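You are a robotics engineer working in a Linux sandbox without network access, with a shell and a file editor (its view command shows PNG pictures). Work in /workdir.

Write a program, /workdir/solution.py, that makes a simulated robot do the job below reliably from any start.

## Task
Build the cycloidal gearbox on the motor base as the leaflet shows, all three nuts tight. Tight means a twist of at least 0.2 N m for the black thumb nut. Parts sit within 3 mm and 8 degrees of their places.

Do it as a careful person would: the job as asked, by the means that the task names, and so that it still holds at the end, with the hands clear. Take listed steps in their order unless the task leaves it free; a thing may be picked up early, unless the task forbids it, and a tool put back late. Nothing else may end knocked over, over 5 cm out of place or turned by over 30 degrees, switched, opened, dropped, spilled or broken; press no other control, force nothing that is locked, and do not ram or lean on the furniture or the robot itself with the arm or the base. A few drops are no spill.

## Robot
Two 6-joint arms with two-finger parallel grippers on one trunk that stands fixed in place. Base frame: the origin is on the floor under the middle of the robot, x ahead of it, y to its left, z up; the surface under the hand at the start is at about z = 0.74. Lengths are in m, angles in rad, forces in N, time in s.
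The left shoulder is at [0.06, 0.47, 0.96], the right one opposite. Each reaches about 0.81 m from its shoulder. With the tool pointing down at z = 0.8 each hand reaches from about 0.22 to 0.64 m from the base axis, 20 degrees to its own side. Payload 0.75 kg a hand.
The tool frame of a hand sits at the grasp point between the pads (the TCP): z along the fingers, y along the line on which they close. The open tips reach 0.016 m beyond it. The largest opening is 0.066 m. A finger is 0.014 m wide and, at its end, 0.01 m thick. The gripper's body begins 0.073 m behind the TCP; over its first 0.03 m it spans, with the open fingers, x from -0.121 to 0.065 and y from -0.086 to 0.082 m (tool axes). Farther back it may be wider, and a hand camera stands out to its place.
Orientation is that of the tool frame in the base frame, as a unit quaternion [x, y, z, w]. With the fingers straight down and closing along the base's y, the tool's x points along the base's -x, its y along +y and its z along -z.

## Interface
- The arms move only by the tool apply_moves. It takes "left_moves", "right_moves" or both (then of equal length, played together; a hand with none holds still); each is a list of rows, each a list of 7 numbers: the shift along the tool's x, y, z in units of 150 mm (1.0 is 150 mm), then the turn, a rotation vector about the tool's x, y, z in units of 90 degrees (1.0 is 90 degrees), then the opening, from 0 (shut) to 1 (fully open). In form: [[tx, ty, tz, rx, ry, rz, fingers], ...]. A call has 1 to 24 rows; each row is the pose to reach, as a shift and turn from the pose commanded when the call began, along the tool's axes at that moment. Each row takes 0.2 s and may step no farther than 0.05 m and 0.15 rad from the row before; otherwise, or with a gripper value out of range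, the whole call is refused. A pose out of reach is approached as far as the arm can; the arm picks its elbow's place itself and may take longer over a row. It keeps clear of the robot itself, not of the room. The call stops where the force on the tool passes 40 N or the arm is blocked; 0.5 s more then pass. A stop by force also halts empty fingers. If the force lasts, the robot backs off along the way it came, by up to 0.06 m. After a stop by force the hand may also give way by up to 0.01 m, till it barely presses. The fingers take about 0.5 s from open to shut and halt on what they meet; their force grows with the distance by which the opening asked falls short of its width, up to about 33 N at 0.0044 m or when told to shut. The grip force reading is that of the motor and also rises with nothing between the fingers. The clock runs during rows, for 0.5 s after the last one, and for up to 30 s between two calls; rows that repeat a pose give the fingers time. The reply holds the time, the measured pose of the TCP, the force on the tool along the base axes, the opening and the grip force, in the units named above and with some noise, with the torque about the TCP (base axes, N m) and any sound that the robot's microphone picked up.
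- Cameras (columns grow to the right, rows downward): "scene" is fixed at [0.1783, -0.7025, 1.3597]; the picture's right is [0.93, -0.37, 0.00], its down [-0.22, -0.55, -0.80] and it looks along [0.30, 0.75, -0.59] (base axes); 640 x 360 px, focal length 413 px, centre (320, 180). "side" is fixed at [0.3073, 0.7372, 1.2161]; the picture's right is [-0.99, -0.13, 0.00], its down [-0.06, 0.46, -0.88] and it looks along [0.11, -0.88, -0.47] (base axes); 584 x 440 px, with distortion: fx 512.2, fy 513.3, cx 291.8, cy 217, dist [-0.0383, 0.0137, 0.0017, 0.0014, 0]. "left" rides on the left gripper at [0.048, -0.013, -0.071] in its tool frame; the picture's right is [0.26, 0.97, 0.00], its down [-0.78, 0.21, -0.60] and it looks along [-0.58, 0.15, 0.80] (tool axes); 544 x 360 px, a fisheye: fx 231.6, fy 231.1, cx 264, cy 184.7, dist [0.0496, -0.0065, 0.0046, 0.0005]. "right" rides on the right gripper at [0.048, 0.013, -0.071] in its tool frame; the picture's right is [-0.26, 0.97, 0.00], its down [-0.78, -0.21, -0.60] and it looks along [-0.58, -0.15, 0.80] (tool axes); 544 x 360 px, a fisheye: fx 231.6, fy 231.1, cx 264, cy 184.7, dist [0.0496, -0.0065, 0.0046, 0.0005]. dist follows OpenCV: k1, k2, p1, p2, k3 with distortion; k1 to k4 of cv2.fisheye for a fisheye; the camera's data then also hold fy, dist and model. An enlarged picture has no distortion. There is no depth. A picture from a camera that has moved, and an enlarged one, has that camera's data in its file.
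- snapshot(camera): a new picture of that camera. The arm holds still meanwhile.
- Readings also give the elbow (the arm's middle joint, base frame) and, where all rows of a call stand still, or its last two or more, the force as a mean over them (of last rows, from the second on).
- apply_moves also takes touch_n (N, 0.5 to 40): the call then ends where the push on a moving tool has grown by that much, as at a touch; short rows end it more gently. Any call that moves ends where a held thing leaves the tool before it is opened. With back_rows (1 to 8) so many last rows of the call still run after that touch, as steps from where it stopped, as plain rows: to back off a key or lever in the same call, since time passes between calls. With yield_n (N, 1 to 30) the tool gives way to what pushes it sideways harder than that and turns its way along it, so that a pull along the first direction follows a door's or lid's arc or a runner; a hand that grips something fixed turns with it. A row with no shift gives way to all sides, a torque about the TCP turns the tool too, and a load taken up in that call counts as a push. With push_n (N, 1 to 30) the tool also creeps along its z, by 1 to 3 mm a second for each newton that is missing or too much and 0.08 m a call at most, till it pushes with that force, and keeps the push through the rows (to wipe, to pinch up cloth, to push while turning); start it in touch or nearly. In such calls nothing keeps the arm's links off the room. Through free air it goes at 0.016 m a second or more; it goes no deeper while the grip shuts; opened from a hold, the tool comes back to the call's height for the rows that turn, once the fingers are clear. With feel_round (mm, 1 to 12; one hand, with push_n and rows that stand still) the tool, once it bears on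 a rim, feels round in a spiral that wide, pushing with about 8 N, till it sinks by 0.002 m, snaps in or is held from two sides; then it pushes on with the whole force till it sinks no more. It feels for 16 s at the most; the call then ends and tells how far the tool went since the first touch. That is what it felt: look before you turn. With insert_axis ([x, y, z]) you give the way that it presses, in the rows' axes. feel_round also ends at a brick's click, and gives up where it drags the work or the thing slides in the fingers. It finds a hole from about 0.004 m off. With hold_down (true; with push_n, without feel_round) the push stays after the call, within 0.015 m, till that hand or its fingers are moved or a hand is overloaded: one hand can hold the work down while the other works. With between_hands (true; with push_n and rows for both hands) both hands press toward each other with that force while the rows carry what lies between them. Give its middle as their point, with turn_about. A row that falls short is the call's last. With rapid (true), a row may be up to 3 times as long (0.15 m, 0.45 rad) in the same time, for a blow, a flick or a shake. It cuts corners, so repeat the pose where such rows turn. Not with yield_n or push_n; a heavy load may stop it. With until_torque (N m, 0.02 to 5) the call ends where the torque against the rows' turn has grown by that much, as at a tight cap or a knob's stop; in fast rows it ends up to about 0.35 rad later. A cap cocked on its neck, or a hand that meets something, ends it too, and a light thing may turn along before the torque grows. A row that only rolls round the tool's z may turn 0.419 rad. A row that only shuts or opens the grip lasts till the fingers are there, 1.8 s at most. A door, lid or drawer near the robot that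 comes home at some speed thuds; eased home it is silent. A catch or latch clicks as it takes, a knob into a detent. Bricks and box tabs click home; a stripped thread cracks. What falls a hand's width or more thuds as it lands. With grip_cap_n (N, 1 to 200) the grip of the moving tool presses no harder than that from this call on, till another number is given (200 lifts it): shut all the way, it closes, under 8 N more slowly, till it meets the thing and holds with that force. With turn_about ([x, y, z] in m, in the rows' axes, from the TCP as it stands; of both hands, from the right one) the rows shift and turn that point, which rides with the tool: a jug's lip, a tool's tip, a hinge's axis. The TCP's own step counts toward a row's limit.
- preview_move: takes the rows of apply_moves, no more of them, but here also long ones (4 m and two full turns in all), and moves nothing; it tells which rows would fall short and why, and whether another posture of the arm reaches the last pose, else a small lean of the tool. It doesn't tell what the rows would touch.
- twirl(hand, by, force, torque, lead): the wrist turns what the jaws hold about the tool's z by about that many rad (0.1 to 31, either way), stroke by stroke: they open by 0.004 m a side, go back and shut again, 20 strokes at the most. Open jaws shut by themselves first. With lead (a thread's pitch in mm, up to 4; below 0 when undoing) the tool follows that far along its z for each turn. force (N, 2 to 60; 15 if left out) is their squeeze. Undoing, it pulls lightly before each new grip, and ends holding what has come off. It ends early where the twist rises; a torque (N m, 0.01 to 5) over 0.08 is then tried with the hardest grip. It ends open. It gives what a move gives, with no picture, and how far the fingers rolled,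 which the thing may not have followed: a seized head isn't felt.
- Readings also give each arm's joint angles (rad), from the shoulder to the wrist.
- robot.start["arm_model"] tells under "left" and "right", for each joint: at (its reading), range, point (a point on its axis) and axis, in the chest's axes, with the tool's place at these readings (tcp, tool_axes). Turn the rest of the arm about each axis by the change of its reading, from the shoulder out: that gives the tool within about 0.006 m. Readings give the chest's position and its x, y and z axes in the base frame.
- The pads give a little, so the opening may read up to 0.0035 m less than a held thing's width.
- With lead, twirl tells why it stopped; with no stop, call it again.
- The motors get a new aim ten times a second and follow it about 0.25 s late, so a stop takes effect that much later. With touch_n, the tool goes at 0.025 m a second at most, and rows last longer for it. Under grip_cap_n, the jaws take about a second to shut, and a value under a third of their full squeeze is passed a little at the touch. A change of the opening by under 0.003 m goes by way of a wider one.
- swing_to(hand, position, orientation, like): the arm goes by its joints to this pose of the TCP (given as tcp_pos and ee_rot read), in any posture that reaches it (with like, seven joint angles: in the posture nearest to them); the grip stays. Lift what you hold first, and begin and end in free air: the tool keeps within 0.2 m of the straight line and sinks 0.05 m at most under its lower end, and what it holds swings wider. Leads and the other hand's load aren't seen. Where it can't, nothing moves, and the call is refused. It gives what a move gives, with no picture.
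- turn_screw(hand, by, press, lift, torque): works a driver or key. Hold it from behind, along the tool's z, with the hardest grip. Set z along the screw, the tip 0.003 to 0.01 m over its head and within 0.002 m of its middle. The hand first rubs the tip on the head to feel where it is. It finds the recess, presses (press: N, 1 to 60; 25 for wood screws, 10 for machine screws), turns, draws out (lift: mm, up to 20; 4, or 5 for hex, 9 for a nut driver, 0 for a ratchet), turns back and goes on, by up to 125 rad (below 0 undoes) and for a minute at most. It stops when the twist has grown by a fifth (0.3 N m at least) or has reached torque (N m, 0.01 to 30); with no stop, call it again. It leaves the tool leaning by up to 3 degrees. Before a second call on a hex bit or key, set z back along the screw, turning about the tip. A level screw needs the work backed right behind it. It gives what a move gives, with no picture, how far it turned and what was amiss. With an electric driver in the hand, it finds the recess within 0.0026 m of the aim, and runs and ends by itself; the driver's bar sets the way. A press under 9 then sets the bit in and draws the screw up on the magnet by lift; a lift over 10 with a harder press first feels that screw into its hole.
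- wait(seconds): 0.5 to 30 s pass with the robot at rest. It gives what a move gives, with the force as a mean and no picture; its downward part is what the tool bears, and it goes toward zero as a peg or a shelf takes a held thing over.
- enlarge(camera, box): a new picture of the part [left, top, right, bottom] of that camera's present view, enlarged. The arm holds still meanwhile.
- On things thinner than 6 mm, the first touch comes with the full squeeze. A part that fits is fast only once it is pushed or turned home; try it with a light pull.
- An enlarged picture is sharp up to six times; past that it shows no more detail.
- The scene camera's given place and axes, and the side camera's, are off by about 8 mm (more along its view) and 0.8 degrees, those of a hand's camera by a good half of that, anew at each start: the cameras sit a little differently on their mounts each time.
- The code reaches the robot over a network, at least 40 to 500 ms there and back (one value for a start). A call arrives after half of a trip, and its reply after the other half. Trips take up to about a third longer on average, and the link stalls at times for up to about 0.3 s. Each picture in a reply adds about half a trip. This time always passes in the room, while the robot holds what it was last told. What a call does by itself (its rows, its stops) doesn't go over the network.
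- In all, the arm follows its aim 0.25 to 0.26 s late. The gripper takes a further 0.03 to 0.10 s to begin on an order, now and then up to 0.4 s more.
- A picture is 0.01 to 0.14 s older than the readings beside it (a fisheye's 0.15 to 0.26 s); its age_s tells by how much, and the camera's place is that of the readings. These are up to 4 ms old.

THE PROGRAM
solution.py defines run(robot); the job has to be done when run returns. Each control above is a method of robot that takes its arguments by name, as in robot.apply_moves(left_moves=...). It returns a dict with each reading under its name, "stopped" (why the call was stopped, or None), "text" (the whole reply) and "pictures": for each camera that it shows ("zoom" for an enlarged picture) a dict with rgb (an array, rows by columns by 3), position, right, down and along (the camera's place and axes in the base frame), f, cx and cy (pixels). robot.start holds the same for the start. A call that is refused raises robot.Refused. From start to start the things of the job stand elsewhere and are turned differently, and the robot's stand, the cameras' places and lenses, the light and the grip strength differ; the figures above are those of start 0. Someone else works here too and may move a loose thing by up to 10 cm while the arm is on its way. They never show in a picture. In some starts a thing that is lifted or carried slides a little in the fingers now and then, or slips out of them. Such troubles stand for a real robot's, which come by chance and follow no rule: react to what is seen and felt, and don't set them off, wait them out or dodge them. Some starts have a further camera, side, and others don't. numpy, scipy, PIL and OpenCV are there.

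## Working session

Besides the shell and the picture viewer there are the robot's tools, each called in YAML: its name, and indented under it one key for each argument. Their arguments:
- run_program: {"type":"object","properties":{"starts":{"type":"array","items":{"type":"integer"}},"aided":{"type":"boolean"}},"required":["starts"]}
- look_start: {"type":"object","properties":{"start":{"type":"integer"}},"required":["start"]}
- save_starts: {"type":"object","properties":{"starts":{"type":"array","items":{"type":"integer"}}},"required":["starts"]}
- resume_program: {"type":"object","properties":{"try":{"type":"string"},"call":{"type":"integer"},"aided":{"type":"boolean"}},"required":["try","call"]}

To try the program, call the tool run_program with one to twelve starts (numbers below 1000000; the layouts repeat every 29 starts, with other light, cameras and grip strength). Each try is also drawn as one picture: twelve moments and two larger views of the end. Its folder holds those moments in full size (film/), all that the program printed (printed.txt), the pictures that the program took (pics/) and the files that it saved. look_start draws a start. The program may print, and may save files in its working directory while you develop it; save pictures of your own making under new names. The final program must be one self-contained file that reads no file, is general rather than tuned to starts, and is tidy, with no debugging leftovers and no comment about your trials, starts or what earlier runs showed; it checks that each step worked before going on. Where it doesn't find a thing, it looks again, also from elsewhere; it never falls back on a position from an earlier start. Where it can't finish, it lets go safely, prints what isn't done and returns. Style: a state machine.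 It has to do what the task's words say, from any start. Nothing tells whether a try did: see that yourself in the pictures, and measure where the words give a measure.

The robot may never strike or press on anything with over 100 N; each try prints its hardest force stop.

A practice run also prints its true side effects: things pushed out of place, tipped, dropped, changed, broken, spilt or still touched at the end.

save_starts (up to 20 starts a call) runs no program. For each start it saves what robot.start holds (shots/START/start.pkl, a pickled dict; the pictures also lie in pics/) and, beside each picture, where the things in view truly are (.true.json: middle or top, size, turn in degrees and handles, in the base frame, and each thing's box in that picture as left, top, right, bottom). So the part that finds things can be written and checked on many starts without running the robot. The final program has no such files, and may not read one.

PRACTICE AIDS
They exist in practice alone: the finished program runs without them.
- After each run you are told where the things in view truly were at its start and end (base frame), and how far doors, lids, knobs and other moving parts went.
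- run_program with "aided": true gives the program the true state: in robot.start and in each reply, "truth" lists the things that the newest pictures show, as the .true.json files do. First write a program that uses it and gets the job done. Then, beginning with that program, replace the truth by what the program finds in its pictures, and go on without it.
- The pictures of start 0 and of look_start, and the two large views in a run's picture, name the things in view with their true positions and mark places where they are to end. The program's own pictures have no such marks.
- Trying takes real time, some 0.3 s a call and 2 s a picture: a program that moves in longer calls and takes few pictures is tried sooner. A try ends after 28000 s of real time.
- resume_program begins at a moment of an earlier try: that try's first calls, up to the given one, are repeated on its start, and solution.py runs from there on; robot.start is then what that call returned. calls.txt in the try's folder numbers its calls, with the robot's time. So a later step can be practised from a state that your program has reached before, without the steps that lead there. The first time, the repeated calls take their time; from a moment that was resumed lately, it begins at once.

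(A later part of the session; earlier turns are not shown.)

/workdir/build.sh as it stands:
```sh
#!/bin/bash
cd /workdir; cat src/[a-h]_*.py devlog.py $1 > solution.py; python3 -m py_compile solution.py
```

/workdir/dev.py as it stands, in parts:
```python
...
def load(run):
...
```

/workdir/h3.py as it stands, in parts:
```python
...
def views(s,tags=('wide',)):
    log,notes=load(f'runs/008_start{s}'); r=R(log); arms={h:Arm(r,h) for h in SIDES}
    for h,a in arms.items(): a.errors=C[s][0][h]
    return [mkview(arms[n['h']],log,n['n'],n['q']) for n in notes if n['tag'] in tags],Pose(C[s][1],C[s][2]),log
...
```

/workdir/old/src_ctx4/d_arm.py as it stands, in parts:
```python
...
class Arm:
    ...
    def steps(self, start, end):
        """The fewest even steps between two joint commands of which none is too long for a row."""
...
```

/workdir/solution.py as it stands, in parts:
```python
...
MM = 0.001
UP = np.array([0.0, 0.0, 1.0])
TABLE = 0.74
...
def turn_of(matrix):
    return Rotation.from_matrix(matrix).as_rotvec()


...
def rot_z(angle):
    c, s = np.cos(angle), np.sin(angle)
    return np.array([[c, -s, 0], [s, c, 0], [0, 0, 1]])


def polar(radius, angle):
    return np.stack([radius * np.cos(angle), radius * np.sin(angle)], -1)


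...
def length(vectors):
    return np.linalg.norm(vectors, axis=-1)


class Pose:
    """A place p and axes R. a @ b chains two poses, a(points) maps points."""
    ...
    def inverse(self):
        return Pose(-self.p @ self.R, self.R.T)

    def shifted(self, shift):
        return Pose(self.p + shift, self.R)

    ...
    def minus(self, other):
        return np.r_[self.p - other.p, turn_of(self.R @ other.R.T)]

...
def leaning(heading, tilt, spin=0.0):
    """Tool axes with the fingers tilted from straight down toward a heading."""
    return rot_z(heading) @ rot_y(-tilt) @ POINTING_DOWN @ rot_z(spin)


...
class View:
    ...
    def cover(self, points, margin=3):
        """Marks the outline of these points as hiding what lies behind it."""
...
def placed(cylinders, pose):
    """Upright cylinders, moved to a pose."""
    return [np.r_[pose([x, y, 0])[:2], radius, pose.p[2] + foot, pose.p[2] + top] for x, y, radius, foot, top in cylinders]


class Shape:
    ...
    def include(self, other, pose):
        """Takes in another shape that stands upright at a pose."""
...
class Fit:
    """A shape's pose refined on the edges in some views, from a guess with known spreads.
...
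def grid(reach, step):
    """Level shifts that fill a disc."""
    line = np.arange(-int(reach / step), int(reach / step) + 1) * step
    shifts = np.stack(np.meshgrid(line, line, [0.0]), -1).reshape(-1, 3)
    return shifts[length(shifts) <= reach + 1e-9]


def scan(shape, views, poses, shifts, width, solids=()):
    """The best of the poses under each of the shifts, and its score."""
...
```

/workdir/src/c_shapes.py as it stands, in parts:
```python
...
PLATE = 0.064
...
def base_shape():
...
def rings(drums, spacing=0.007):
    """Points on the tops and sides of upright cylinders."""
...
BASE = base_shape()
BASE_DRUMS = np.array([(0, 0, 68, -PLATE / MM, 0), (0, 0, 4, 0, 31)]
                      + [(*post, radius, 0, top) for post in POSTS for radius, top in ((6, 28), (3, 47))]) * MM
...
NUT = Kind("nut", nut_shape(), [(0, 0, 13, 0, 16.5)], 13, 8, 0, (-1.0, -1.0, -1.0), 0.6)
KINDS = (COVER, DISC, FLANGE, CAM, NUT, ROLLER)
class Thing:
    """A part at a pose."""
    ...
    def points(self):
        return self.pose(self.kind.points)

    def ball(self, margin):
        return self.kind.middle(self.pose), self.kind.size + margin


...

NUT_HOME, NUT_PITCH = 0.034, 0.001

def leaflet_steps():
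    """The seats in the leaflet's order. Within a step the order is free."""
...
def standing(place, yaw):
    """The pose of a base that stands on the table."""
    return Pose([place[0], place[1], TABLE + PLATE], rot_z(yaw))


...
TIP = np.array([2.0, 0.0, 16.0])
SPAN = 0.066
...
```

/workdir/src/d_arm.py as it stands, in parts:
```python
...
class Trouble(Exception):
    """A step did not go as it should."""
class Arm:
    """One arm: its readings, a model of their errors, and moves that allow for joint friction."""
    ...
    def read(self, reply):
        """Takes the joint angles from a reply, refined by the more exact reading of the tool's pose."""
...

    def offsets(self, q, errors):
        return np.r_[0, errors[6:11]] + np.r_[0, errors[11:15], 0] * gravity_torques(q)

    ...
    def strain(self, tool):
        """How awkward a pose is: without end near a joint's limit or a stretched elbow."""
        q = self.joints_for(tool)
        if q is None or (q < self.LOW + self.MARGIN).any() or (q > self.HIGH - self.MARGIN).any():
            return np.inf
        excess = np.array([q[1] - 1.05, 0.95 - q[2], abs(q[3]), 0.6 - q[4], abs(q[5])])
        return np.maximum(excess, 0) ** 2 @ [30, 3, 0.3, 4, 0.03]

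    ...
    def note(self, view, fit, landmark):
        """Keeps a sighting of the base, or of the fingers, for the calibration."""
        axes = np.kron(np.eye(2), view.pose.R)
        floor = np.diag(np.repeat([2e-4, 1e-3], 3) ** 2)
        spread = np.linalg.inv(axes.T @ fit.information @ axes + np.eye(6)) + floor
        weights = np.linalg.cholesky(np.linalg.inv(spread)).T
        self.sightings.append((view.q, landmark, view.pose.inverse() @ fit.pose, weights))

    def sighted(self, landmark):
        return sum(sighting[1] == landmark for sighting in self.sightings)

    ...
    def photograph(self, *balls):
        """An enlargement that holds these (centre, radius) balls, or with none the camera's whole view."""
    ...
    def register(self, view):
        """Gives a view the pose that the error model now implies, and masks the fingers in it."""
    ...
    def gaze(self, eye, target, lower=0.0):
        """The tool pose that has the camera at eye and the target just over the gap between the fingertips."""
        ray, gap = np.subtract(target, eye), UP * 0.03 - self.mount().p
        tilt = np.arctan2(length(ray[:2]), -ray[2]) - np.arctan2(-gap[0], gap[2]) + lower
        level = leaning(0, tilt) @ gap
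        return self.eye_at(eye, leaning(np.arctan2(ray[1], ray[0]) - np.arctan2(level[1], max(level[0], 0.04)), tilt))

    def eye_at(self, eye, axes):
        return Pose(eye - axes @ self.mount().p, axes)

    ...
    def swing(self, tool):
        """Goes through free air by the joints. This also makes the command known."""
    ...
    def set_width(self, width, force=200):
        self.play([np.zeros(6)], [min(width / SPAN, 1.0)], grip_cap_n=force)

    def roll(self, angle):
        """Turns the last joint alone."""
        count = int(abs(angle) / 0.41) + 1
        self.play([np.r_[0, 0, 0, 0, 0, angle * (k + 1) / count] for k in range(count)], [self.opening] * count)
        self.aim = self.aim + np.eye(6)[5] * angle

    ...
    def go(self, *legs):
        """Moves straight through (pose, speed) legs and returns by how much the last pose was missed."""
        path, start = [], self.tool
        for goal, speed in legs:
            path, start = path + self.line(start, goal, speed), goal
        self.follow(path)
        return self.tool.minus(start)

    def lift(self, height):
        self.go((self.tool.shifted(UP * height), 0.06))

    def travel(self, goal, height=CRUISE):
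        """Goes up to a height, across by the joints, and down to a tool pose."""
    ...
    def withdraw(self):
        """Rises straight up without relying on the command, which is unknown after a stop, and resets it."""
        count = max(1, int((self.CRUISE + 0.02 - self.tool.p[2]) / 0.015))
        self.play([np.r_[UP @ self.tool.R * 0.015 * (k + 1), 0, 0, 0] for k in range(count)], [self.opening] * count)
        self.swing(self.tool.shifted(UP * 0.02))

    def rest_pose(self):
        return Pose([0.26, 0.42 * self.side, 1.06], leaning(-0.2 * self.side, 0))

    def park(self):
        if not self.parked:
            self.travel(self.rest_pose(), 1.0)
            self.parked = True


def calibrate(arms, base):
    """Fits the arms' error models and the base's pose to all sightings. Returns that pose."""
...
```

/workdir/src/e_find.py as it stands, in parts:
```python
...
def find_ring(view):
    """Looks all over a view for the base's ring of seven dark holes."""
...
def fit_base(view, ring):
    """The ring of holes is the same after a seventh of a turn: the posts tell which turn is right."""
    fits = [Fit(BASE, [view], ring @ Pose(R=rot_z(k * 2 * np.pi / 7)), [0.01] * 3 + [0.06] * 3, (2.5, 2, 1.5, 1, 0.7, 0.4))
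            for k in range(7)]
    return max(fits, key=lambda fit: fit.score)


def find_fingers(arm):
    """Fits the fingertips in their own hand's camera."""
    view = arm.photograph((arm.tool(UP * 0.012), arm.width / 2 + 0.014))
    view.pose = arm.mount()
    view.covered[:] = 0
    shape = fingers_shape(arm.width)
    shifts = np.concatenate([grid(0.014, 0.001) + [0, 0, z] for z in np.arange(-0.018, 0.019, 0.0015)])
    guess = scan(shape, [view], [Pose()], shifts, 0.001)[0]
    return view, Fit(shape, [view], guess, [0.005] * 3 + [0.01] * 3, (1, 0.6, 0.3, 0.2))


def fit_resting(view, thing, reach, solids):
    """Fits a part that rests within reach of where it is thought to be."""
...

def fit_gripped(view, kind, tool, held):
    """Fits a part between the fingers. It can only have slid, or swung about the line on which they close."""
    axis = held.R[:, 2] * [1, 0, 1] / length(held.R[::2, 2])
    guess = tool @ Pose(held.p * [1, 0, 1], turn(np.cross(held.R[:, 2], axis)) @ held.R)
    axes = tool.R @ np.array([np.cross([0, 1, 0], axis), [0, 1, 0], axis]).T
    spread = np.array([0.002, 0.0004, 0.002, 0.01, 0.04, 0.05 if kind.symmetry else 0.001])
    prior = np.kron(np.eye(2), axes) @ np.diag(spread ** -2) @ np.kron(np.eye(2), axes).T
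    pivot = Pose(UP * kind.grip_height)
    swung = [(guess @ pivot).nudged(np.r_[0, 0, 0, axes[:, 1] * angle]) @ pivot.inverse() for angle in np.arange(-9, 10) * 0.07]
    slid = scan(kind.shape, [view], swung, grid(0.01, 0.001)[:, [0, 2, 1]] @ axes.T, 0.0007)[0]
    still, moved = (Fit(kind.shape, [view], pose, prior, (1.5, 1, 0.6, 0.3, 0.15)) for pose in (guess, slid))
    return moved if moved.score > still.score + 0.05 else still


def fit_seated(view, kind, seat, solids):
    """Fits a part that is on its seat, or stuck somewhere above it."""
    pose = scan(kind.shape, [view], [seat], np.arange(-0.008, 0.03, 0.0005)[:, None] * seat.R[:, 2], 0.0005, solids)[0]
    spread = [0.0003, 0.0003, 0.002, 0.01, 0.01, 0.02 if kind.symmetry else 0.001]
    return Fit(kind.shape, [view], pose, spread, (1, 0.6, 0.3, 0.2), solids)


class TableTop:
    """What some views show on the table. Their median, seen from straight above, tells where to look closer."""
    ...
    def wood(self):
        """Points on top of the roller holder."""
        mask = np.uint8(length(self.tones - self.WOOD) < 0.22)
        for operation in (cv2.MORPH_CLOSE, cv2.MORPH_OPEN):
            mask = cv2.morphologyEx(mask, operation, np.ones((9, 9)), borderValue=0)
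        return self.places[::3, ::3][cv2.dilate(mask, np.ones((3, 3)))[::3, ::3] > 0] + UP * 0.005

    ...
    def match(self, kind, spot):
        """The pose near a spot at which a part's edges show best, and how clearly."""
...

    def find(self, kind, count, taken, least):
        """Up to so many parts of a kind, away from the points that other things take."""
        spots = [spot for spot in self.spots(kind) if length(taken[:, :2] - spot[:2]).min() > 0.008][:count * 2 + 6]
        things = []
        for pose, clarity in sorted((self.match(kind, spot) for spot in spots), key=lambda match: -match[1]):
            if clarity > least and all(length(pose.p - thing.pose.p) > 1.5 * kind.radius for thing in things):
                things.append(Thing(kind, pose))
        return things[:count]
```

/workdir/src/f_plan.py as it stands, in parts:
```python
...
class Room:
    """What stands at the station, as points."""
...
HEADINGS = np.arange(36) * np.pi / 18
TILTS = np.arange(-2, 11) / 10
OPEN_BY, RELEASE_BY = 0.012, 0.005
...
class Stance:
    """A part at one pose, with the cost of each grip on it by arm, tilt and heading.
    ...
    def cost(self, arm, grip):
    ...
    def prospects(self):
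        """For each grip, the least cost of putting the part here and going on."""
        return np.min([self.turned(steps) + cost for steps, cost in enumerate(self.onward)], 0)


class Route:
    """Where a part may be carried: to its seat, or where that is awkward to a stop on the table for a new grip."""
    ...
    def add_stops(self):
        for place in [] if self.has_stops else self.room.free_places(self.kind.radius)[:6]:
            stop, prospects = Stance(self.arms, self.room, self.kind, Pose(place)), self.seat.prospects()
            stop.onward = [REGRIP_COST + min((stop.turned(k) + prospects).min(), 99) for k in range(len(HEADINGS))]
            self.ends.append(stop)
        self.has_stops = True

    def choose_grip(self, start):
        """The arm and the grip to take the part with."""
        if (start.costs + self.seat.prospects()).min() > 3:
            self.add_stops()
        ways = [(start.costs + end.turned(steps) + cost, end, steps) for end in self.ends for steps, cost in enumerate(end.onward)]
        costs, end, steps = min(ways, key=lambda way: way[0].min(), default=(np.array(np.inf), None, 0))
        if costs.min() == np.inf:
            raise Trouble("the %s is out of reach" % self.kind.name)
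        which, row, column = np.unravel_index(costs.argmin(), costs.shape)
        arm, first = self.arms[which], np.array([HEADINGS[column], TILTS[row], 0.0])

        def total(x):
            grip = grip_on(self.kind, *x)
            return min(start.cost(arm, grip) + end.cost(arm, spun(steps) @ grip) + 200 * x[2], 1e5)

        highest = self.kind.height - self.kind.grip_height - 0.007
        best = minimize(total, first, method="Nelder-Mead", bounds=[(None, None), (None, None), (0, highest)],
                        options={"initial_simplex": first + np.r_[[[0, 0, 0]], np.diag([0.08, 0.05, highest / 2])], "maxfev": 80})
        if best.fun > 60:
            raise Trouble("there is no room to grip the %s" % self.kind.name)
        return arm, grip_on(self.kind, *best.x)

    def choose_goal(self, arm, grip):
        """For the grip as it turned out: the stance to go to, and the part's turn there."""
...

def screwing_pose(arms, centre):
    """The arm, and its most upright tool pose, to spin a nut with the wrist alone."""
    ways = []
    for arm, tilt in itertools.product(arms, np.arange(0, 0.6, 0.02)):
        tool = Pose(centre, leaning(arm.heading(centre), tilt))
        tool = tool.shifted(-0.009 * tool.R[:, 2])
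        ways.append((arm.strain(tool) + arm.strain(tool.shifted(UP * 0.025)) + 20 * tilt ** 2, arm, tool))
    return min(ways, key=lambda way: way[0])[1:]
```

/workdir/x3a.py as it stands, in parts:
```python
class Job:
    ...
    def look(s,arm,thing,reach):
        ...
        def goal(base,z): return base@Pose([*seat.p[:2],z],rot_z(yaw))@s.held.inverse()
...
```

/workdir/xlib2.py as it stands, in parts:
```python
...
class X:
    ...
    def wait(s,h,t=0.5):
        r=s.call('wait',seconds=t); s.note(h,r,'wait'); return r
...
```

```bash
cd /workdir; cat > src/g_job.py <<'EOF'


# ---------------------------------------------------------------- the job

# Camera places for the left arm, mirrored for the right: to find the base, and from the base to learn the arm's errors.
FIRST_EYES = np.array([[0.2, 0.05, 1.1], [0.26, 0.16, 1.12], [0.24, -0.06, 1.08]])
ROUND_EYES = np.array([[-0.21, 0.19, 0.27], [-0.03, 0.3, 0.27], [0.11, 0.2, 0.26], [-0.13, -0.03, 0.2], [-0.06, 0.13, 0.17]])
# From the middle of the station, with the hand's heading and tilt: to look over the table.
TABLE_EYES = [([-0.11, 0.1, 0.28], 0.0, -0.12), ([0.03, 0.13, 0.28], 0.3, -0.05),
              ([0.08, 0.33, 0.28], -1.4, 0.0), ([-0.04, 0.33, 0.28], -1.7, 0.0)]
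SURE, LIKELY = 0.6, 0.45
SETBACKS_PER_PART = 8
STROKE, SHORT_STROKE, NUT_OPENING = 5.2, 1.1, 0.035
# Readings of the twist on a nut in N m: it bears on the cover, it is tight where the fingers slip, it is surely tight.
BEARING, TIGHT, SURELY_TIGHT = 0.14, 0.24, 0.29


class Job:
    """The state machine. Each state is a method that returns the next one."""

    def __init__(self, robot):
        self.robot = robot
        self.arms = [Arm(robot, name) for name in ("right", "left")]
        self.arm = self.arms[0]
        self.steps = leaflet_steps()
        self.gearbox = base_shape()
        self.base = self.station = self.holder = None
        self.views, self.loose, self.built, self.refuted = [], [], [], []
        self.thing = self.seat = self.route = self.grip = self.held = self.goal = self.nut_height = None
        self.setbacks = self.surveys = 0

    def run(self, state=None):
        state = state or self.prepare
        while state:
            try:
                state = state()
            except (Trouble, self.robot.Refused) as trouble:
                print("Setback:", trouble)
                self.setbacks += 1
                state = self.recover if self.setbacks <= SETBACKS_PER_PART else self.give_up

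    # States: getting to know the station.

    def prepare(self):
        """Learns where the base is and how each arm errs."""
        for arm in self.arms:
            self.arm = arm
            arm.swing(arm.rest_pose())
            arm.parked = True
        for arm in self.arms:
            self.use(arm)
            self.calibrate_arm(arm)
            self.overlook(arm, self.base.p)
        self.station = self.base.p
        return self.take_stock

    def survey(self):
        """Finds the base again and looks over the table anew, each time from a little elsewhere."""
        self.surveys += 1
        self.views = []
        for arm in sorted(self.arms, key=lambda other: other is not self.arm):
            self.use(arm)
            arm.opening = 1.0
            for eye in ROUND_EYES[[0, 2]]:
                arm.travel(arm.gaze(self.base.p + eye * [1, arm.side, 1], self.base.p))
                self.views.append((arm, arm.photograph()))
                if len(self.views) == 1:
                    self.relocate_base(self.views[0][1])
            self.overlook(arm, self.station + np.r_[polar(0.025, 2.4 * self.surveys), 0])
        return self.take_stock

    def take_stock(self):
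        """Finds the parts that are still needed in the wide views."""
        top = TableTop([arm.register(view) for arm, view in self.views], self.station, placed(BASE_DRUMS, self.base))
        self.views, self.holder = [], top.wood()
        self.loose = [thing for thing in self.loose if thing.pose.p[2] > TABLE + PLATE / 2]
        for kind in KINDS:
            wanted = sum(seat.kind is kind for step in self.steps for seat in step) - len(self.things(kind))
            if wanted > 0:
                self.loose += top.find(kind, wanted, self.room().points, self.refuted, 0.9 - 0.04 * self.setbacks)
        return self.choose

    # States: fetching a part.

    def choose(self):
        """Pairs the parts of the leaflet's next step with their seats, and takes the easiest pair."""
        if not self.steps:
            return self.finish
        seats = self.steps[0]
        kind = seats[0].kind
        things = self.things(kind)
        if not things:
            raise Trouble("no %s is found" % kind.name)
        starts = [self.stance(thing) for thing in things]
        routes = [Route(self.arms, self.room(), kind, self.base @ seat.pose) for seat in seats]
        costs = np.array([[min((start.costs + route.seat.prospects()).min(), 6) + 0.01 * min(start.costs.min(), 99)
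                           for route in routes] for start in starts])
        row, column = min(zip(*linear_sum_assignment(costs)), key=lambda pair: costs[pair])
        self.thing, self.seat, self.route = things[row], seats[column], routes[column]
        arm, self.grip = self.route.choose_grip(starts[row])
        self.use(arm)
        return self.approach

    def approach(self):
        """Looks at the part from just above. What that shows may call for another grip, and so another look."""
        for _ in range(3):
            self.arm.opening = (self.thing.kind.grip_width + OPEN_BY) / SPAN
            self.arm.travel(self.over_thing(max(0.02, 0.062 - self.thing.kind.height)))
            self.examine(0.015)
            arm, self.grip = self.route.choose_grip(self.stance(self.thing), self.arm)
            if arm is self.arm and length(self.over_thing(0).minus(arm.tool)[3:]) < 0.2:
                return self.take
            self.use(arm)
        raise Trouble("the %s looks different from each side" % self.thing.kind.name)

    def take(self):
        arm, thing = self.arm, self.thing
        arm.go((self.over_thing(0.007), 0.05))
        self.examine(0.005)
        miss = arm.go((self.over_thing(0.005), 0.02), (thing.pose @ self.grip, 0.03))
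        if length(miss[:3]) > 0.005:
            raise Trouble("the fingers do not get round the %s" % thing.kind.name)
        arm.set_width(0)
        self.loose.remove(thing)
        self.held = arm.tool.inverse() @ thing.pose
        arm.lift(0.04)
        return self.bring

    def bring(self):
        """Sees how the part lies in the fingers, and carries it to where that grip serves best."""
        self.check_hold()
        stance, spin = self.route.choose_goal(self.arm, self.held.inverse())
        if not stance.is_seat:
            self.goal = stance.pose @ spin
            self.arm.travel(self.holding(self.goal, 0.06))
            return self.set_down
        self.goal = self.seat.pose @ spin
        self.arm.travel(self.holding(self.base @ self.goal, max(0.066, self.seat.entry + 0.015) - self.goal.p[2]))
        return self.insert

    def set_down(self):
        self.check_hold()
        self.arm.go((self.holding(self.goal, 0.006), 0.05), (self.holding(self.goal, -0.003), 0.015))
        self.loose.append(Thing(self.thing.kind, self.goal))
        self.let_go()
        return self.choose if self.route.seat in self.route.ends else self.survey

    # States: building a part in.

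    def insert(self):
        """Lines the part up with its seat by sight, and lowers it in short stages as long as it follows."""
        arm, name = self.arm, self.thing.kind.name
        height = self.seat.entry - self.goal.p[2]
        arm.go((self.holding(self.sight()[1] @ self.goal, height + 0.004), 0.03))
        seat = self.sight()[1] @ self.goal
        arm.go((self.holding(seat, height + 0.002), 0.01))
        for stage in np.linspace(height + 0.002, -0.003, int((height + 0.005) / 0.008) + 2)[1:]:
            if arm.go((self.holding(seat, stage), 0.015))[2] > 0.005:
                break
        seat = self.sight()[1] @ self.goal
        short = (seat.inverse() @ arm.tool @ self.held).p[2]
        if short > 0.002:
            raise Trouble("the %s stops %.0f mm short of its seat" % (name, short / MM))
        self.let_go()
        return self.inspect

    def inspect(self):
        kind = self.thing.kind
        fit, height = self.measure(self.goal)
        if height > self.goal.p[2] + 0.002:
            self.loose.append(Thing(kind, fit.pose))
            raise Trouble("the %s does not stay down on its seat" % kind.name)
        if kind is NUT:
            self.nut_height = height
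            return self.screw
        return self.complete(self.goal)

    def screw(self):
        """Runs the nut down with long strokes of the wrist, stopping short of the cover."""
        tool = self.approach_nut()
        arm, before = self.arm, self.nut_height
        turns = (before - NUT_HOME) / NUT_PITCH
        if turns < 0.55:
            self.goal = tool
            return self.tighten
        angle = 2 * np.pi * (0.9 * turns - 0.15)
        count = int(angle / STROKE) + 1
        arm.go((tool.shifted(UP * 0.02), 0.02), (tool, 0.03))
        for stroke in range(count):
            arm.roll(-angle / count * (1 if stroke else 0.5))
            self.grip_nut(12)
            arm.roll(angle / count)
            bears = arm.twist() > BEARING
            arm.set_width(NUT_OPENING)
            if bears:
                break
        arm.roll(-angle / count / 2)
        arm.lift(0.025)
        self.nut_height = self.measure(self.nut_pose())[1]
        if before - self.nut_height < 0.2 * (before - NUT_HOME) and not bears:
            raise Trouble("the nut does not run down its stud")
        if not bears:
            return self.screw
        self.goal = self.approach_nut()
        return self.tighten

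    def tighten(self):
        """Turns the nut about its own axis in short strokes with the hardest grip, reading the twist at each step."""
        arm, tool = self.arm, self.goal
        centre = tool(UP * NUT_DEPTH)
        arm.go((tool.shifted(UP * 0.02), 0.02), (tool, 0.03))
        for _ in range(7):
            angle, twists = -SHORT_STROKE / 2, [0.0]
            arm.go((turned_about(tool, centre, -angle), 0.1))
            self.grip_nut(200)
            while angle < SHORT_STROKE / 2 and twists[-1] < SURELY_TIGHT:
                angle += 0.11 if max(twists) > BEARING else 0.28
                arm.go((turned_about(tool, centre, -angle).shifted(-UP * 0.002), 0.08))
                twists.append(arm.twist())
            arm.set_width(NUT_OPENING)
            if twists[-1] >= SURELY_TIGHT or sum(twist > TIGHT for twist in twists) >= 4:
                break
        else:
            raise Trouble("the nut does not get tight")
        arm.go((tool, 0.1), (tool.shifted(UP * 0.025), 0.05))
        self.nut_height = self.measure(self.nut_pose())[1]
        if self.nut_height > NUT_HOME + 0.001:
            raise Trouble("the nut is stuck above the cover")
        return self.complete(self.nut_pose())

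    def complete(self, pose):
        self.built.append(Thing(self.seat.kind, pose))
        self.gearbox.include(self.seat.kind.shape, pose)
        self.steps[0].remove(self.seat)
        self.steps = [step for step in self.steps if step]
        self.setbacks, self.nut_height = 0, None
        return self.choose

    # States: setbacks and the end.

    def recover(self):
        """Gets the hand clear and picks the job up where it stands."""
        self.back_off()
        if self.station is None:
            return self.prepare
        if self.held:
            if self.setbacks % 3 == 0:
                self.route.avoid_seat()
            return self.bring
        return self.survey if self.nut_height is None else self.screw

    def give_up(self):
        for action in (self.back_off, self.put_aside, self.back_off, *(arm.park for arm in self.arms)):
            try:
                action()
            except (Trouble, self.robot.Refused) as trouble:
                print("While stopping:", trouble)
        print("Not done:", ", ".join("%d x %s" % (len(step), step[0].kind.name) for step in self.steps) or "clearing the hands")

    def finish(self):
        for arm in self.arms:
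            self.arm = arm
            arm.park()
        print("The gearbox is built and its three nuts are tight.")

    # Looking.

    def calibrate_arm(self, arm):
        """Finds the base and sights it, and the fingers, from all round."""
        mirror = np.array([1, arm.side, 1])
        for eye in FIRST_EYES:
            arm.travel(arm.gaze(eye * mirror, self.base.p if self.base else [0.45, -0.03, 0.8], 0.15), 1.0)
            if not arm.sighted("fingers"):
                self.learn(*find_fingers(arm), "fingers")
            self.views.append((arm, arm.photograph()))
            ring = find_ring(self.views[-1][1])
            view = arm.photograph((ring.p, 0.075))
            self.learn(view, fit_base(view, ring), "base")
            if arm.sighted("base"):
                break
        else:
            raise Trouble("the motor base is not found")
        for eye in ROUND_EYES:
            arm.travel(arm.gaze(self.base.p + eye * mirror, self.base.p))
            if arm.sighted("fingers") < 2:
                self.learn(*find_fingers(arm), "fingers")
            self.views.append((arm, arm.photograph()))
            view = arm.photograph((self.base.p, 0.085))
            self.learn(view, fit_roughly_known(view, BASE, [self.base], 0.04), "base")
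        if arm.sighted("base") < 4 or not arm.sighted("fingers"):
            raise Trouble("the %s camera does not see well enough" % arm.name)

    def learn(self, view, fit, landmark):
        if fit.score > SURE and fit.count > (200 if landmark == "base" else 60):
            self.arm.note(view, fit, landmark)
            if landmark == "base":
                self.base = calibrate(self.arms, self.base or fit.pose)
            else:
                calibrate([self.arm], self.base or Pose())

    def overlook(self, arm, middle):
        for eye, heading, tilt in TABLE_EYES:
            arm.travel(arm.eye_at(middle + np.multiply(eye, [1, arm.side, 1]), leaning(heading * arm.side, tilt)))
            self.views.append((arm, arm.photograph()))

    def relocate_base(self, wide_view):
        fit = fit_roughly_known(self.arm.photograph((self.base.p, 0.085)), self.gearbox, [self.base], 0.012)
        if fit.score < SURE:
            guess = scan(self.gearbox, [wide_view], [self.base], grid(0.13, 0.004), 0.003)[0]
            turns = [guess @ Pose(R=rot_z(angle)) for angle in np.arange(0, 2 * np.pi, 0.06)]
            moved = fit_roughly_known(self.arm.photograph((guess.p, 0.085)), self.gearbox, turns, 0.009)
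            fit = moved if moved.score > fit.score + 0.05 else fit
        if fit.score < LIKELY:
            raise Trouble("the motor base is not found")
        self.base = standing(fit.pose.p, fit.pose.yaw)

    def examine(self, reach):
        thing = self.thing
        fit = fit_resting(self.arm.photograph(thing.ball(reach)), thing, reach, placed(self.gearbox.solids, self.base))
        if fit.score < 0.5:
            self.loose.remove(thing)
            self.refuted.append(Thing(thing.kind, thing.pose))
            raise Trouble("the %s is not where it was seen" % thing.kind.name)
        thing.pose = Pose(fit.pose.p, rot_z(fit.pose.yaw))

    def check_hold(self, view=None):
        """Makes sure that the part is still in the fingers, and measures how it lies there."""
        arm, kind = self.arm, self.thing.kind
        if not arm.grips(kind.grip_width):
            raise Trouble("the %s is not in the fingers" % kind.name)
        view = view or arm.photograph(Thing(kind, arm.tool @ self.held).ball(0.01))
        fit = fit_gripped(view, kind, arm.tool, self.held, placed(self.gearbox.solids, self.base))
        if fit.score < LIKELY:
            raise Trouble("the %s is not seen in the fingers" % kind.name)
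        self.held = arm.tool.inverse() @ fit.pose

    def sight(self):
        """One picture of the gearbox and of what the hand holds. Returns it with the base's pose in it."""
        arm, balls, solids = self.arm, [(self.base.p + UP * 0.01, 0.062)], []
        if self.held:
            balls.append(Thing(self.thing.kind, arm.tool @ self.held).ball(0.0))
        view = arm.photograph(*balls)
        if self.held:
            self.check_hold(view)
            solids = placed(self.thing.kind.shape.solids + np.array([0, 0, 0.0015, 0, 0]), arm.tool @ self.held)
        fit = Fit(self.gearbox, [view], self.base, [0.004] * 3 + [0.015] * 3, (2.5, 2, 1.5, 1, 0.6, 0.3, 0.2), solids)
        if fit.score < LIKELY:
            raise Trouble("the base is not where it was seen")
        self.base = standing(fit.pose.p, fit.pose.yaw)
        return view, fit.pose

    def measure(self, seat):
        """Fits the part on its seat. Returns the fit and the part's height over the base."""
        view, self.seen = self.sight()
        fit = fit_seated(view, self.seat.kind, self.seen @ seat, placed(self.gearbox.solids, self.seen))
        if fit.score < LIKELY:
            self.nut_height = None
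            raise Trouble("the %s is not on its seat" % self.seat.kind.name)
        return fit, self.seen.inverse()(fit.pose.p)[2]

    # Helpers.

    def things(self, kind):
        return [thing for thing in self.loose if thing.kind is kind]

    def room(self, without=None):
        on_base = np.concatenate([rings(BASE_DRUMS), *(thing.points() for thing in self.built)])
        loose = [thing.points() for thing in self.loose if thing is not without]
        return Room(self.station, np.concatenate([self.base(on_base), self.holder, *loose]))

    def stance(self, thing):
        return Stance(self.arms, self.room(without=thing), thing.kind, thing.pose)

    def use(self, arm):
        """Only one arm is over the table at a time."""
        if arm is not self.arm:
            self.arm.park()
        self.arm = arm

    def over_thing(self, clearance):
        """The gripping pose, raised till the fingertips are so far over the part."""
        tool = self.thing.pose @ self.grip
        return tool.shifted(UP * (self.thing.points()[:, 2].max() + clearance - tool(TIP * MM)[2]))

    def holding(self, pose, height):
        """The tool's pose that holds the part so far over a pose."""
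        return pose @ Pose(UP * height) @ self.held.inverse()

    def let_go(self):
        kind, self.held = self.thing.kind, None
        self.arm.set_width(kind.grip_width + RELEASE_BY)
        self.arm.lift(kind.height - kind.grip_height + 0.025)

    def nut_pose(self):
        return Pose([*self.seat.pose.p[:2], self.nut_height])

    def approach_nut(self):
        """Goes over the nut on its stud and measures it. Returns the tool's pose for turning it."""
        arm, tool = screwing_pose(self.arms, (self.base @ self.nut_pose())(UP * NUT_HEAD))
        self.use(arm)
        arm.opening = NUT_OPENING / SPAN
        arm.travel(tool.shifted(UP * 0.025))
        self.nut_height = self.measure(self.nut_pose())[1]
        return tool.shifted((self.seen @ self.nut_pose())(UP * NUT_HEAD) - tool(UP * NUT_DEPTH))

    def grip_nut(self, force):
        self.arm.set_width(0, force)
        if not self.arm.grips(NUT.grip_width):
            raise Trouble("the fingers do not close on the nut")

    def back_off(self):
        """Lets go of anything but a part that is being carried, and raises the hand."""
        arm = self.arm
        arm.read(self.robot.wait(seconds=0.5))
        if self.held and not arm.grips(self.thing.kind.grip_width):
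            self.held = None
        if not self.held and arm.opening == 0:
            arm.set_width(arm.width + 0.008)
        arm.withdraw()

    def put_aside(self):
        if self.held:
            self.route.avoid_seat()
            stance, spin = self.route.choose_goal(self.arm, self.held.inverse())
            self.arm.travel(self.holding(stance.pose @ spin, 0.06))
            self.arm.go((self.holding(stance.pose @ spin, -0.002), 0.03))
            self.let_go()


def run(robot):
    Job(robot).run()
EOF
python3 - <<'EOF'
p='src/d_arm.py'; s=open(p).read()
s=s.replace('''    def offsets(self, q, errors):''','''    def grips(self, width):
        return abs(self.width + 0.001 - width) < 0.0035

    def twist(self):
        """The twist that resists a clockwise turn of what the hand grips, by the lesser of two readings."""
        axis = self.tool.R[:, 2]
        return min(self.torque[2], self.torque @ axis / axis[2])

    def offsets(self, q, errors):''')
open(p,'w').write(s)
p='src/e_find.py'; s=open(p).read()
s=s.replace('''def find_fingers(arm):''','''def fit_roughly_known(view, shape, guesses, reach):
    """Fits the base within reach of one of some guesses."""
    guess = scan(shape, [view], guesses, grid(reach, 0.003), 0.003)[0]
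    guess = Fit(shape, [view], guess, [0.01] * 3 + [0.05] * 3, (3, 2.5, 2, 1.5, 1, 0.7)).pose
    return Fit(shape, [view], guess, [0.005] * 3 + [0.03] * 3, (0.7, 0.4, 0.25))


def find_fingers(arm):''')
s=s.replace('def fit_gripped(view, kind, tool, held):','def fit_gripped(view, kind, tool, held, solids):').replace('@ axes.T, 0.0007)[0]','@ axes.T, 0.0007, solids)[0]').replace('(1.5, 1, 0.6, 0.3, 0.15)) for pose in (guess','(1.5, 1, 0.6, 0.3, 0.15), solids) for pose in (guess')
a=s.index('    def find(self, kind')
s=s[:a]+'''    def find(self, kind, count, taken, refuted, least):
        """Up to so many parts of a kind, away from the points that other things take.

        A place counts for less each time that a close look has refuted it."""
        spots = [spot for spot in self.spots(kind) if length(taken[:, :2] - spot[:2]).min() > 0.008][:count * 2 + 6]
        matches, things = [], []
        for pose, clarity in (self.match(kind, spot) for spot in spots):
            doubts = sum(other.kind is kind and length(other.pose.p - pose.p) < 0.012 for other in refuted)
            matches.append((clarity * 0.75 ** doubts, pose))
        for clarity, pose in sorted(matches, key=lambda match: -match[0]):
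            if clarity > least and all(length(pose.p - thing.pose.p) > 1.5 * kind.radius for thing in things):
                things.append(Thing(kind, pose))
        return things[:count]
'''
open(p,'w').write(s)
p='src/f_plan.py'; s=open(p).read()
s=s.replace('''    def choose_grip(self, start):
        """The arm and the grip to take the part with."""
''','''    def avoid_seat(self):
        self.add_stops()
        self.ends = [end for end in self.ends if not end.is_seat]

    def choose_grip(self, start, arm_there=None):
        """The arm and the grip to take the part with. An arm that is there already rather stays as it is."""
        if arm_there:
            axes = start.pose.R.T @ arm_there.tool.R
            start.costs += [[[0.1 * length(turn_of(leaning(heading, tilt) @ axes.T)) if arm is arm_there else 0.5
                              for heading in HEADINGS] for tilt in TILTS] for arm in self.arms]
''')
a=s.index('def screwing_pose')
s=s[:a]+'''def turned_about(pose, centre, angle):
    return Pose(centre, rot_z(angle)) @ pose.shifted(-centre)


def screwing_pose(arms, head):
    """The arm, and its most upright tool pose, to turn a nut whose head is there."""
    ways = []
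    for arm, tilt in itertools.product(arms, np.arange(0, 0.6, 0.02)):
        tool = Pose(head, leaning(arm.heading(head), tilt)) @ Pose(-UP * NUT_DEPTH)
        poses = [tool.shifted(UP * 0.025), turned_about(tool, head, 0.6), turned_about(tool, head, -0.6)]
        ways.append((sum(arm.strain(pose) for pose in poses) + 30 * tilt ** 2, arm, tool))
    return min(ways, key=lambda way: way[0])[1:]
'''
open(p,'w').write(s)
p='src/c_shapes.py'; s=open(p).read()
s=s.replace('NUT_HOME, NUT_PITCH = 0.034, 0.001','''# In m: a tight nut's height over the base, its pitch, its head's middle, and how far beyond the TCP that is gripped.
NUT_HOME, NUT_PITCH, NUT_HEAD, NUT_DEPTH = 0.034, 0.001, 0.0115, 0.009''')
open(p,'w').write(s)
p='src/g_job.py'; s=open(p).read()
s=s.replace('self.base = self.station = self.holder = None','self.base = self.seen = self.station = self.holder = None')
open(p,'w').write(s)
EOF
cat > devlog.py <<'EOF'

# ---- development only
import pickle as _pickle, time as _time, traceback as _tb, os as _os
np.set_printoptions(suppress=True,precision=4,linewidth=200)
class Logged:
    def __init__(s,robot):
        s.r=robot; s.start=robot.start; s.Refused=robot.Refused; s.log=[('start',{},s.strip(robot.start),0)]; s.notes=[]; s.t0=_time.time(); s.truth={}; s.see(robot.start)
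    def see(s,r):
        t=r.get('truth') or []
        if isinstance(t,dict): t=t.get('things',[])
        s.last_truth=t or getattr(s,'last_truth',[])
    def strip(s,r):
        r=dict(r)
        if r.get('pictures'): r['pictures']={k:{a:b for a,b in p.items() if a!='rgb'} for k,p in r['pictures'].items()}
        return r
    def __getattr__(s,name):
        if name.startswith('__'): raise AttributeError(name)
        def f(**k):
            try: r=getattr(s.r,name)(**k)
            except s.Refused as e:
                s.log.append((name,k,{'refused':str(e)},_time.time()-s.t0)); raise
            s.see(r); s.log.append((name,k,s.strip(r),_time.time()-s.t0)); return r
        return f
    def n(s): return len(s.log)-1
    def keep(s,**k): s.notes.append(dict(n=s.n(),**k))
    def save(s): open('log.pkl','wb').write(_dumps((s.log,s.notes)))
    def checkpoint(s,job,name=None): open('ck_%s.pkl'%(name or s.n()),'wb').write(_dumps(job)); s.save()
class _P(_pickle.Pickler):
    def persistent_id(s,o):
        if isinstance(o,Logged): return ('robot',)
        if isinstance(o,Kind): return ('g',o.name.upper())
        if isinstance(o,type) and globals().get(o.__name__) is o and o.__module__==Pose.__module__: return ('g',o.__name__)
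def _dumps(x):
    import io; b=io.BytesIO(); _P(b,2).dump(x); return b.getvalue()
def _loads(path,robot=None,G=None):
    class U(_pickle.Unpickler):
        def persistent_load(s,i): return robot if i[0]=='robot' else (G or globals())[i[1]]
    return U(open(path,'rb')).load()
LOGGED=None; _LINES=[]; _print=print; _VERBOSE=True
def say(*a,end=' '): _LINES.append(' '.join(str(x) for x in a)+end)
def _mm(v): return '('+','.join('%.1f'%x for x in np.atleast_1d(v)*1e3)+')'
def print(*a,**k):
    if LOGGED: say('\n***',*a); _print(LOGGED.n(),*a,**k)
    else: _print(*a,**k)
def run(robot):
    global LOGGED
    LOGGED=r=Logged(robot)
    try: main(r)
    except Exception: print(_tb.format_exc()[-1500:])
    finally: r.save(); print('calls',r.n(),'real %.0f s'%(_time.time()-r.t0)); open('trace.txt','w').write(''.join(_LINES))
def _wrap(owner,name,after=None,before=None):
    old=getattr(owner,name) if owner else globals()[name]
    def new(*a,**k):
        if LOGGED and before: before(*a,**k)
        out=old(*a,**k)
        if LOGGED and after: after(out,*a,**k)
        return out
    new.__name__=name
    setattr(owner,name,new) if owner else globals().__setitem__(name,new)
_wrap(Arm,'photograph',lambda v,s,*a:setattr(v,'call',s.robot.n()))
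def _note(tag,v,shape,pose,score,solids=()): LOGGED.keep(tag=tag,call=v.call,view=(v.pose,v.q,v.width,v.turn,cv2.imencode('.png',v.covered)[1]),items=[(shape,pose)],score=score,solids=solids)
_wrap(Job,'learn',before=lambda s,v,f,l:say(l[0]+'%.2f/%d'%(f.score,f.count)))
_wrap(None,'fit_resting',lambda f,v,t,reach,so:(say('look %.2f'%f.score,_mm(f.pose.minus(t.pose)[[0,1,2,5]])),_note('look',v,t.kind,f.pose,f.score,so)))
_wrap(None,'fit_gripped',lambda f,v,k,tool,held,so:(say('hand %.2f'%f.score,_mm((tool.inverse()@f.pose).minus(held)[[0,1,2,4,5]])),_note('hand',v,k,f.pose,f.score,so)))
_wrap(None,'fit_seated',lambda f,v,k,seat,so:(say('seated %.2f'%f.score,_mm(f.pose.minus(seat)[[0,1,2,5]])),_note('seated',v,k,f.pose,f.score,so)))
_FITS=[]
_wrap(Fit,'__init__',lambda o,s,*a,**k:_FITS.__setitem__(slice(None),[s]))
def _sighted(out,s):
    f=_FITS[0]; _note('base',out[0],None,f.pose,f.score); say('base %.2f/%d'%(f.score,f.count),_mm(f.pose.minus(s._before)[:3]))
    if s.held: say('off',_mm((f.pose.inverse()@s.arm.tool@s.held).minus(s.goal)))
_wrap(Job,'sight',_sighted,lambda s:setattr(s,'_before',s.base))
_wrap(Arm,'go',lambda m,s,*a:say('go',_mm(m[:3])))
_wrap(Arm,'set_width',lambda m,s,*a:say('w%.1f'%(s.width*1e3)))
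_wrap(Arm,'twist',lambda m,s:say('T%.2f/%.2f'%(s.torque[2],s.torque@s.tool.R[:,2]/s.tool.R[2,2])))
_wrap(Route,'choose_grip',lambda o,s,st,*a:say('plan',o[0].name,'tilt %.2f cost %.1f'%(np.arccos(-o[1].R[2,2]),st.cost(*o))))
_wrap(Route,'choose_goal',lambda o,s,arm,g:say('seat' if o[0].is_seat else 'stop','%.1f'%o[0].cost(arm,o[1]@g)))
def _state(name):
    def before(s):
        if name in ('choose','screw','tighten','recover'):
            route,s.route=s.route,(None if name=='choose' else s.route); LOGGED.checkpoint(s); s.route=route; open('trace.txt','w').write(''.join(_LINES))
        say('\n%s%d t%.0f %s'%('' if name=='choose' else '  ',LOGGED.n(),_time.time()-LOGGED.t0,name))
        if name=='approach': say(s.thing.kind.name,s.thing.pose.p[:2].round(3))
    _wrap(Job,name,(lambda o,s:say([(t.kind.name[:2],*t.pose.p[:2].round(3).tolist()) for t in s.loose])) if name=='take_stock' else None,before)
for _n in 'prepare survey take_stock choose approach take bring set_down insert inspect screw tighten recover give_up finish'.split(): _state(_n)
def resumed(r,path):
    j=_loads(path,r)
    for a in j.arms: a.read({**r.start,'stopped':None})
    return j
EOF
cat > z0.py <<'EOF'
def main(r):
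    Job(r).run()
EOF
./build.sh z0.py; python3 -m pyflakes solution.py 2>&1 | head
```

```text
python3.13: No module named pyflakes
```

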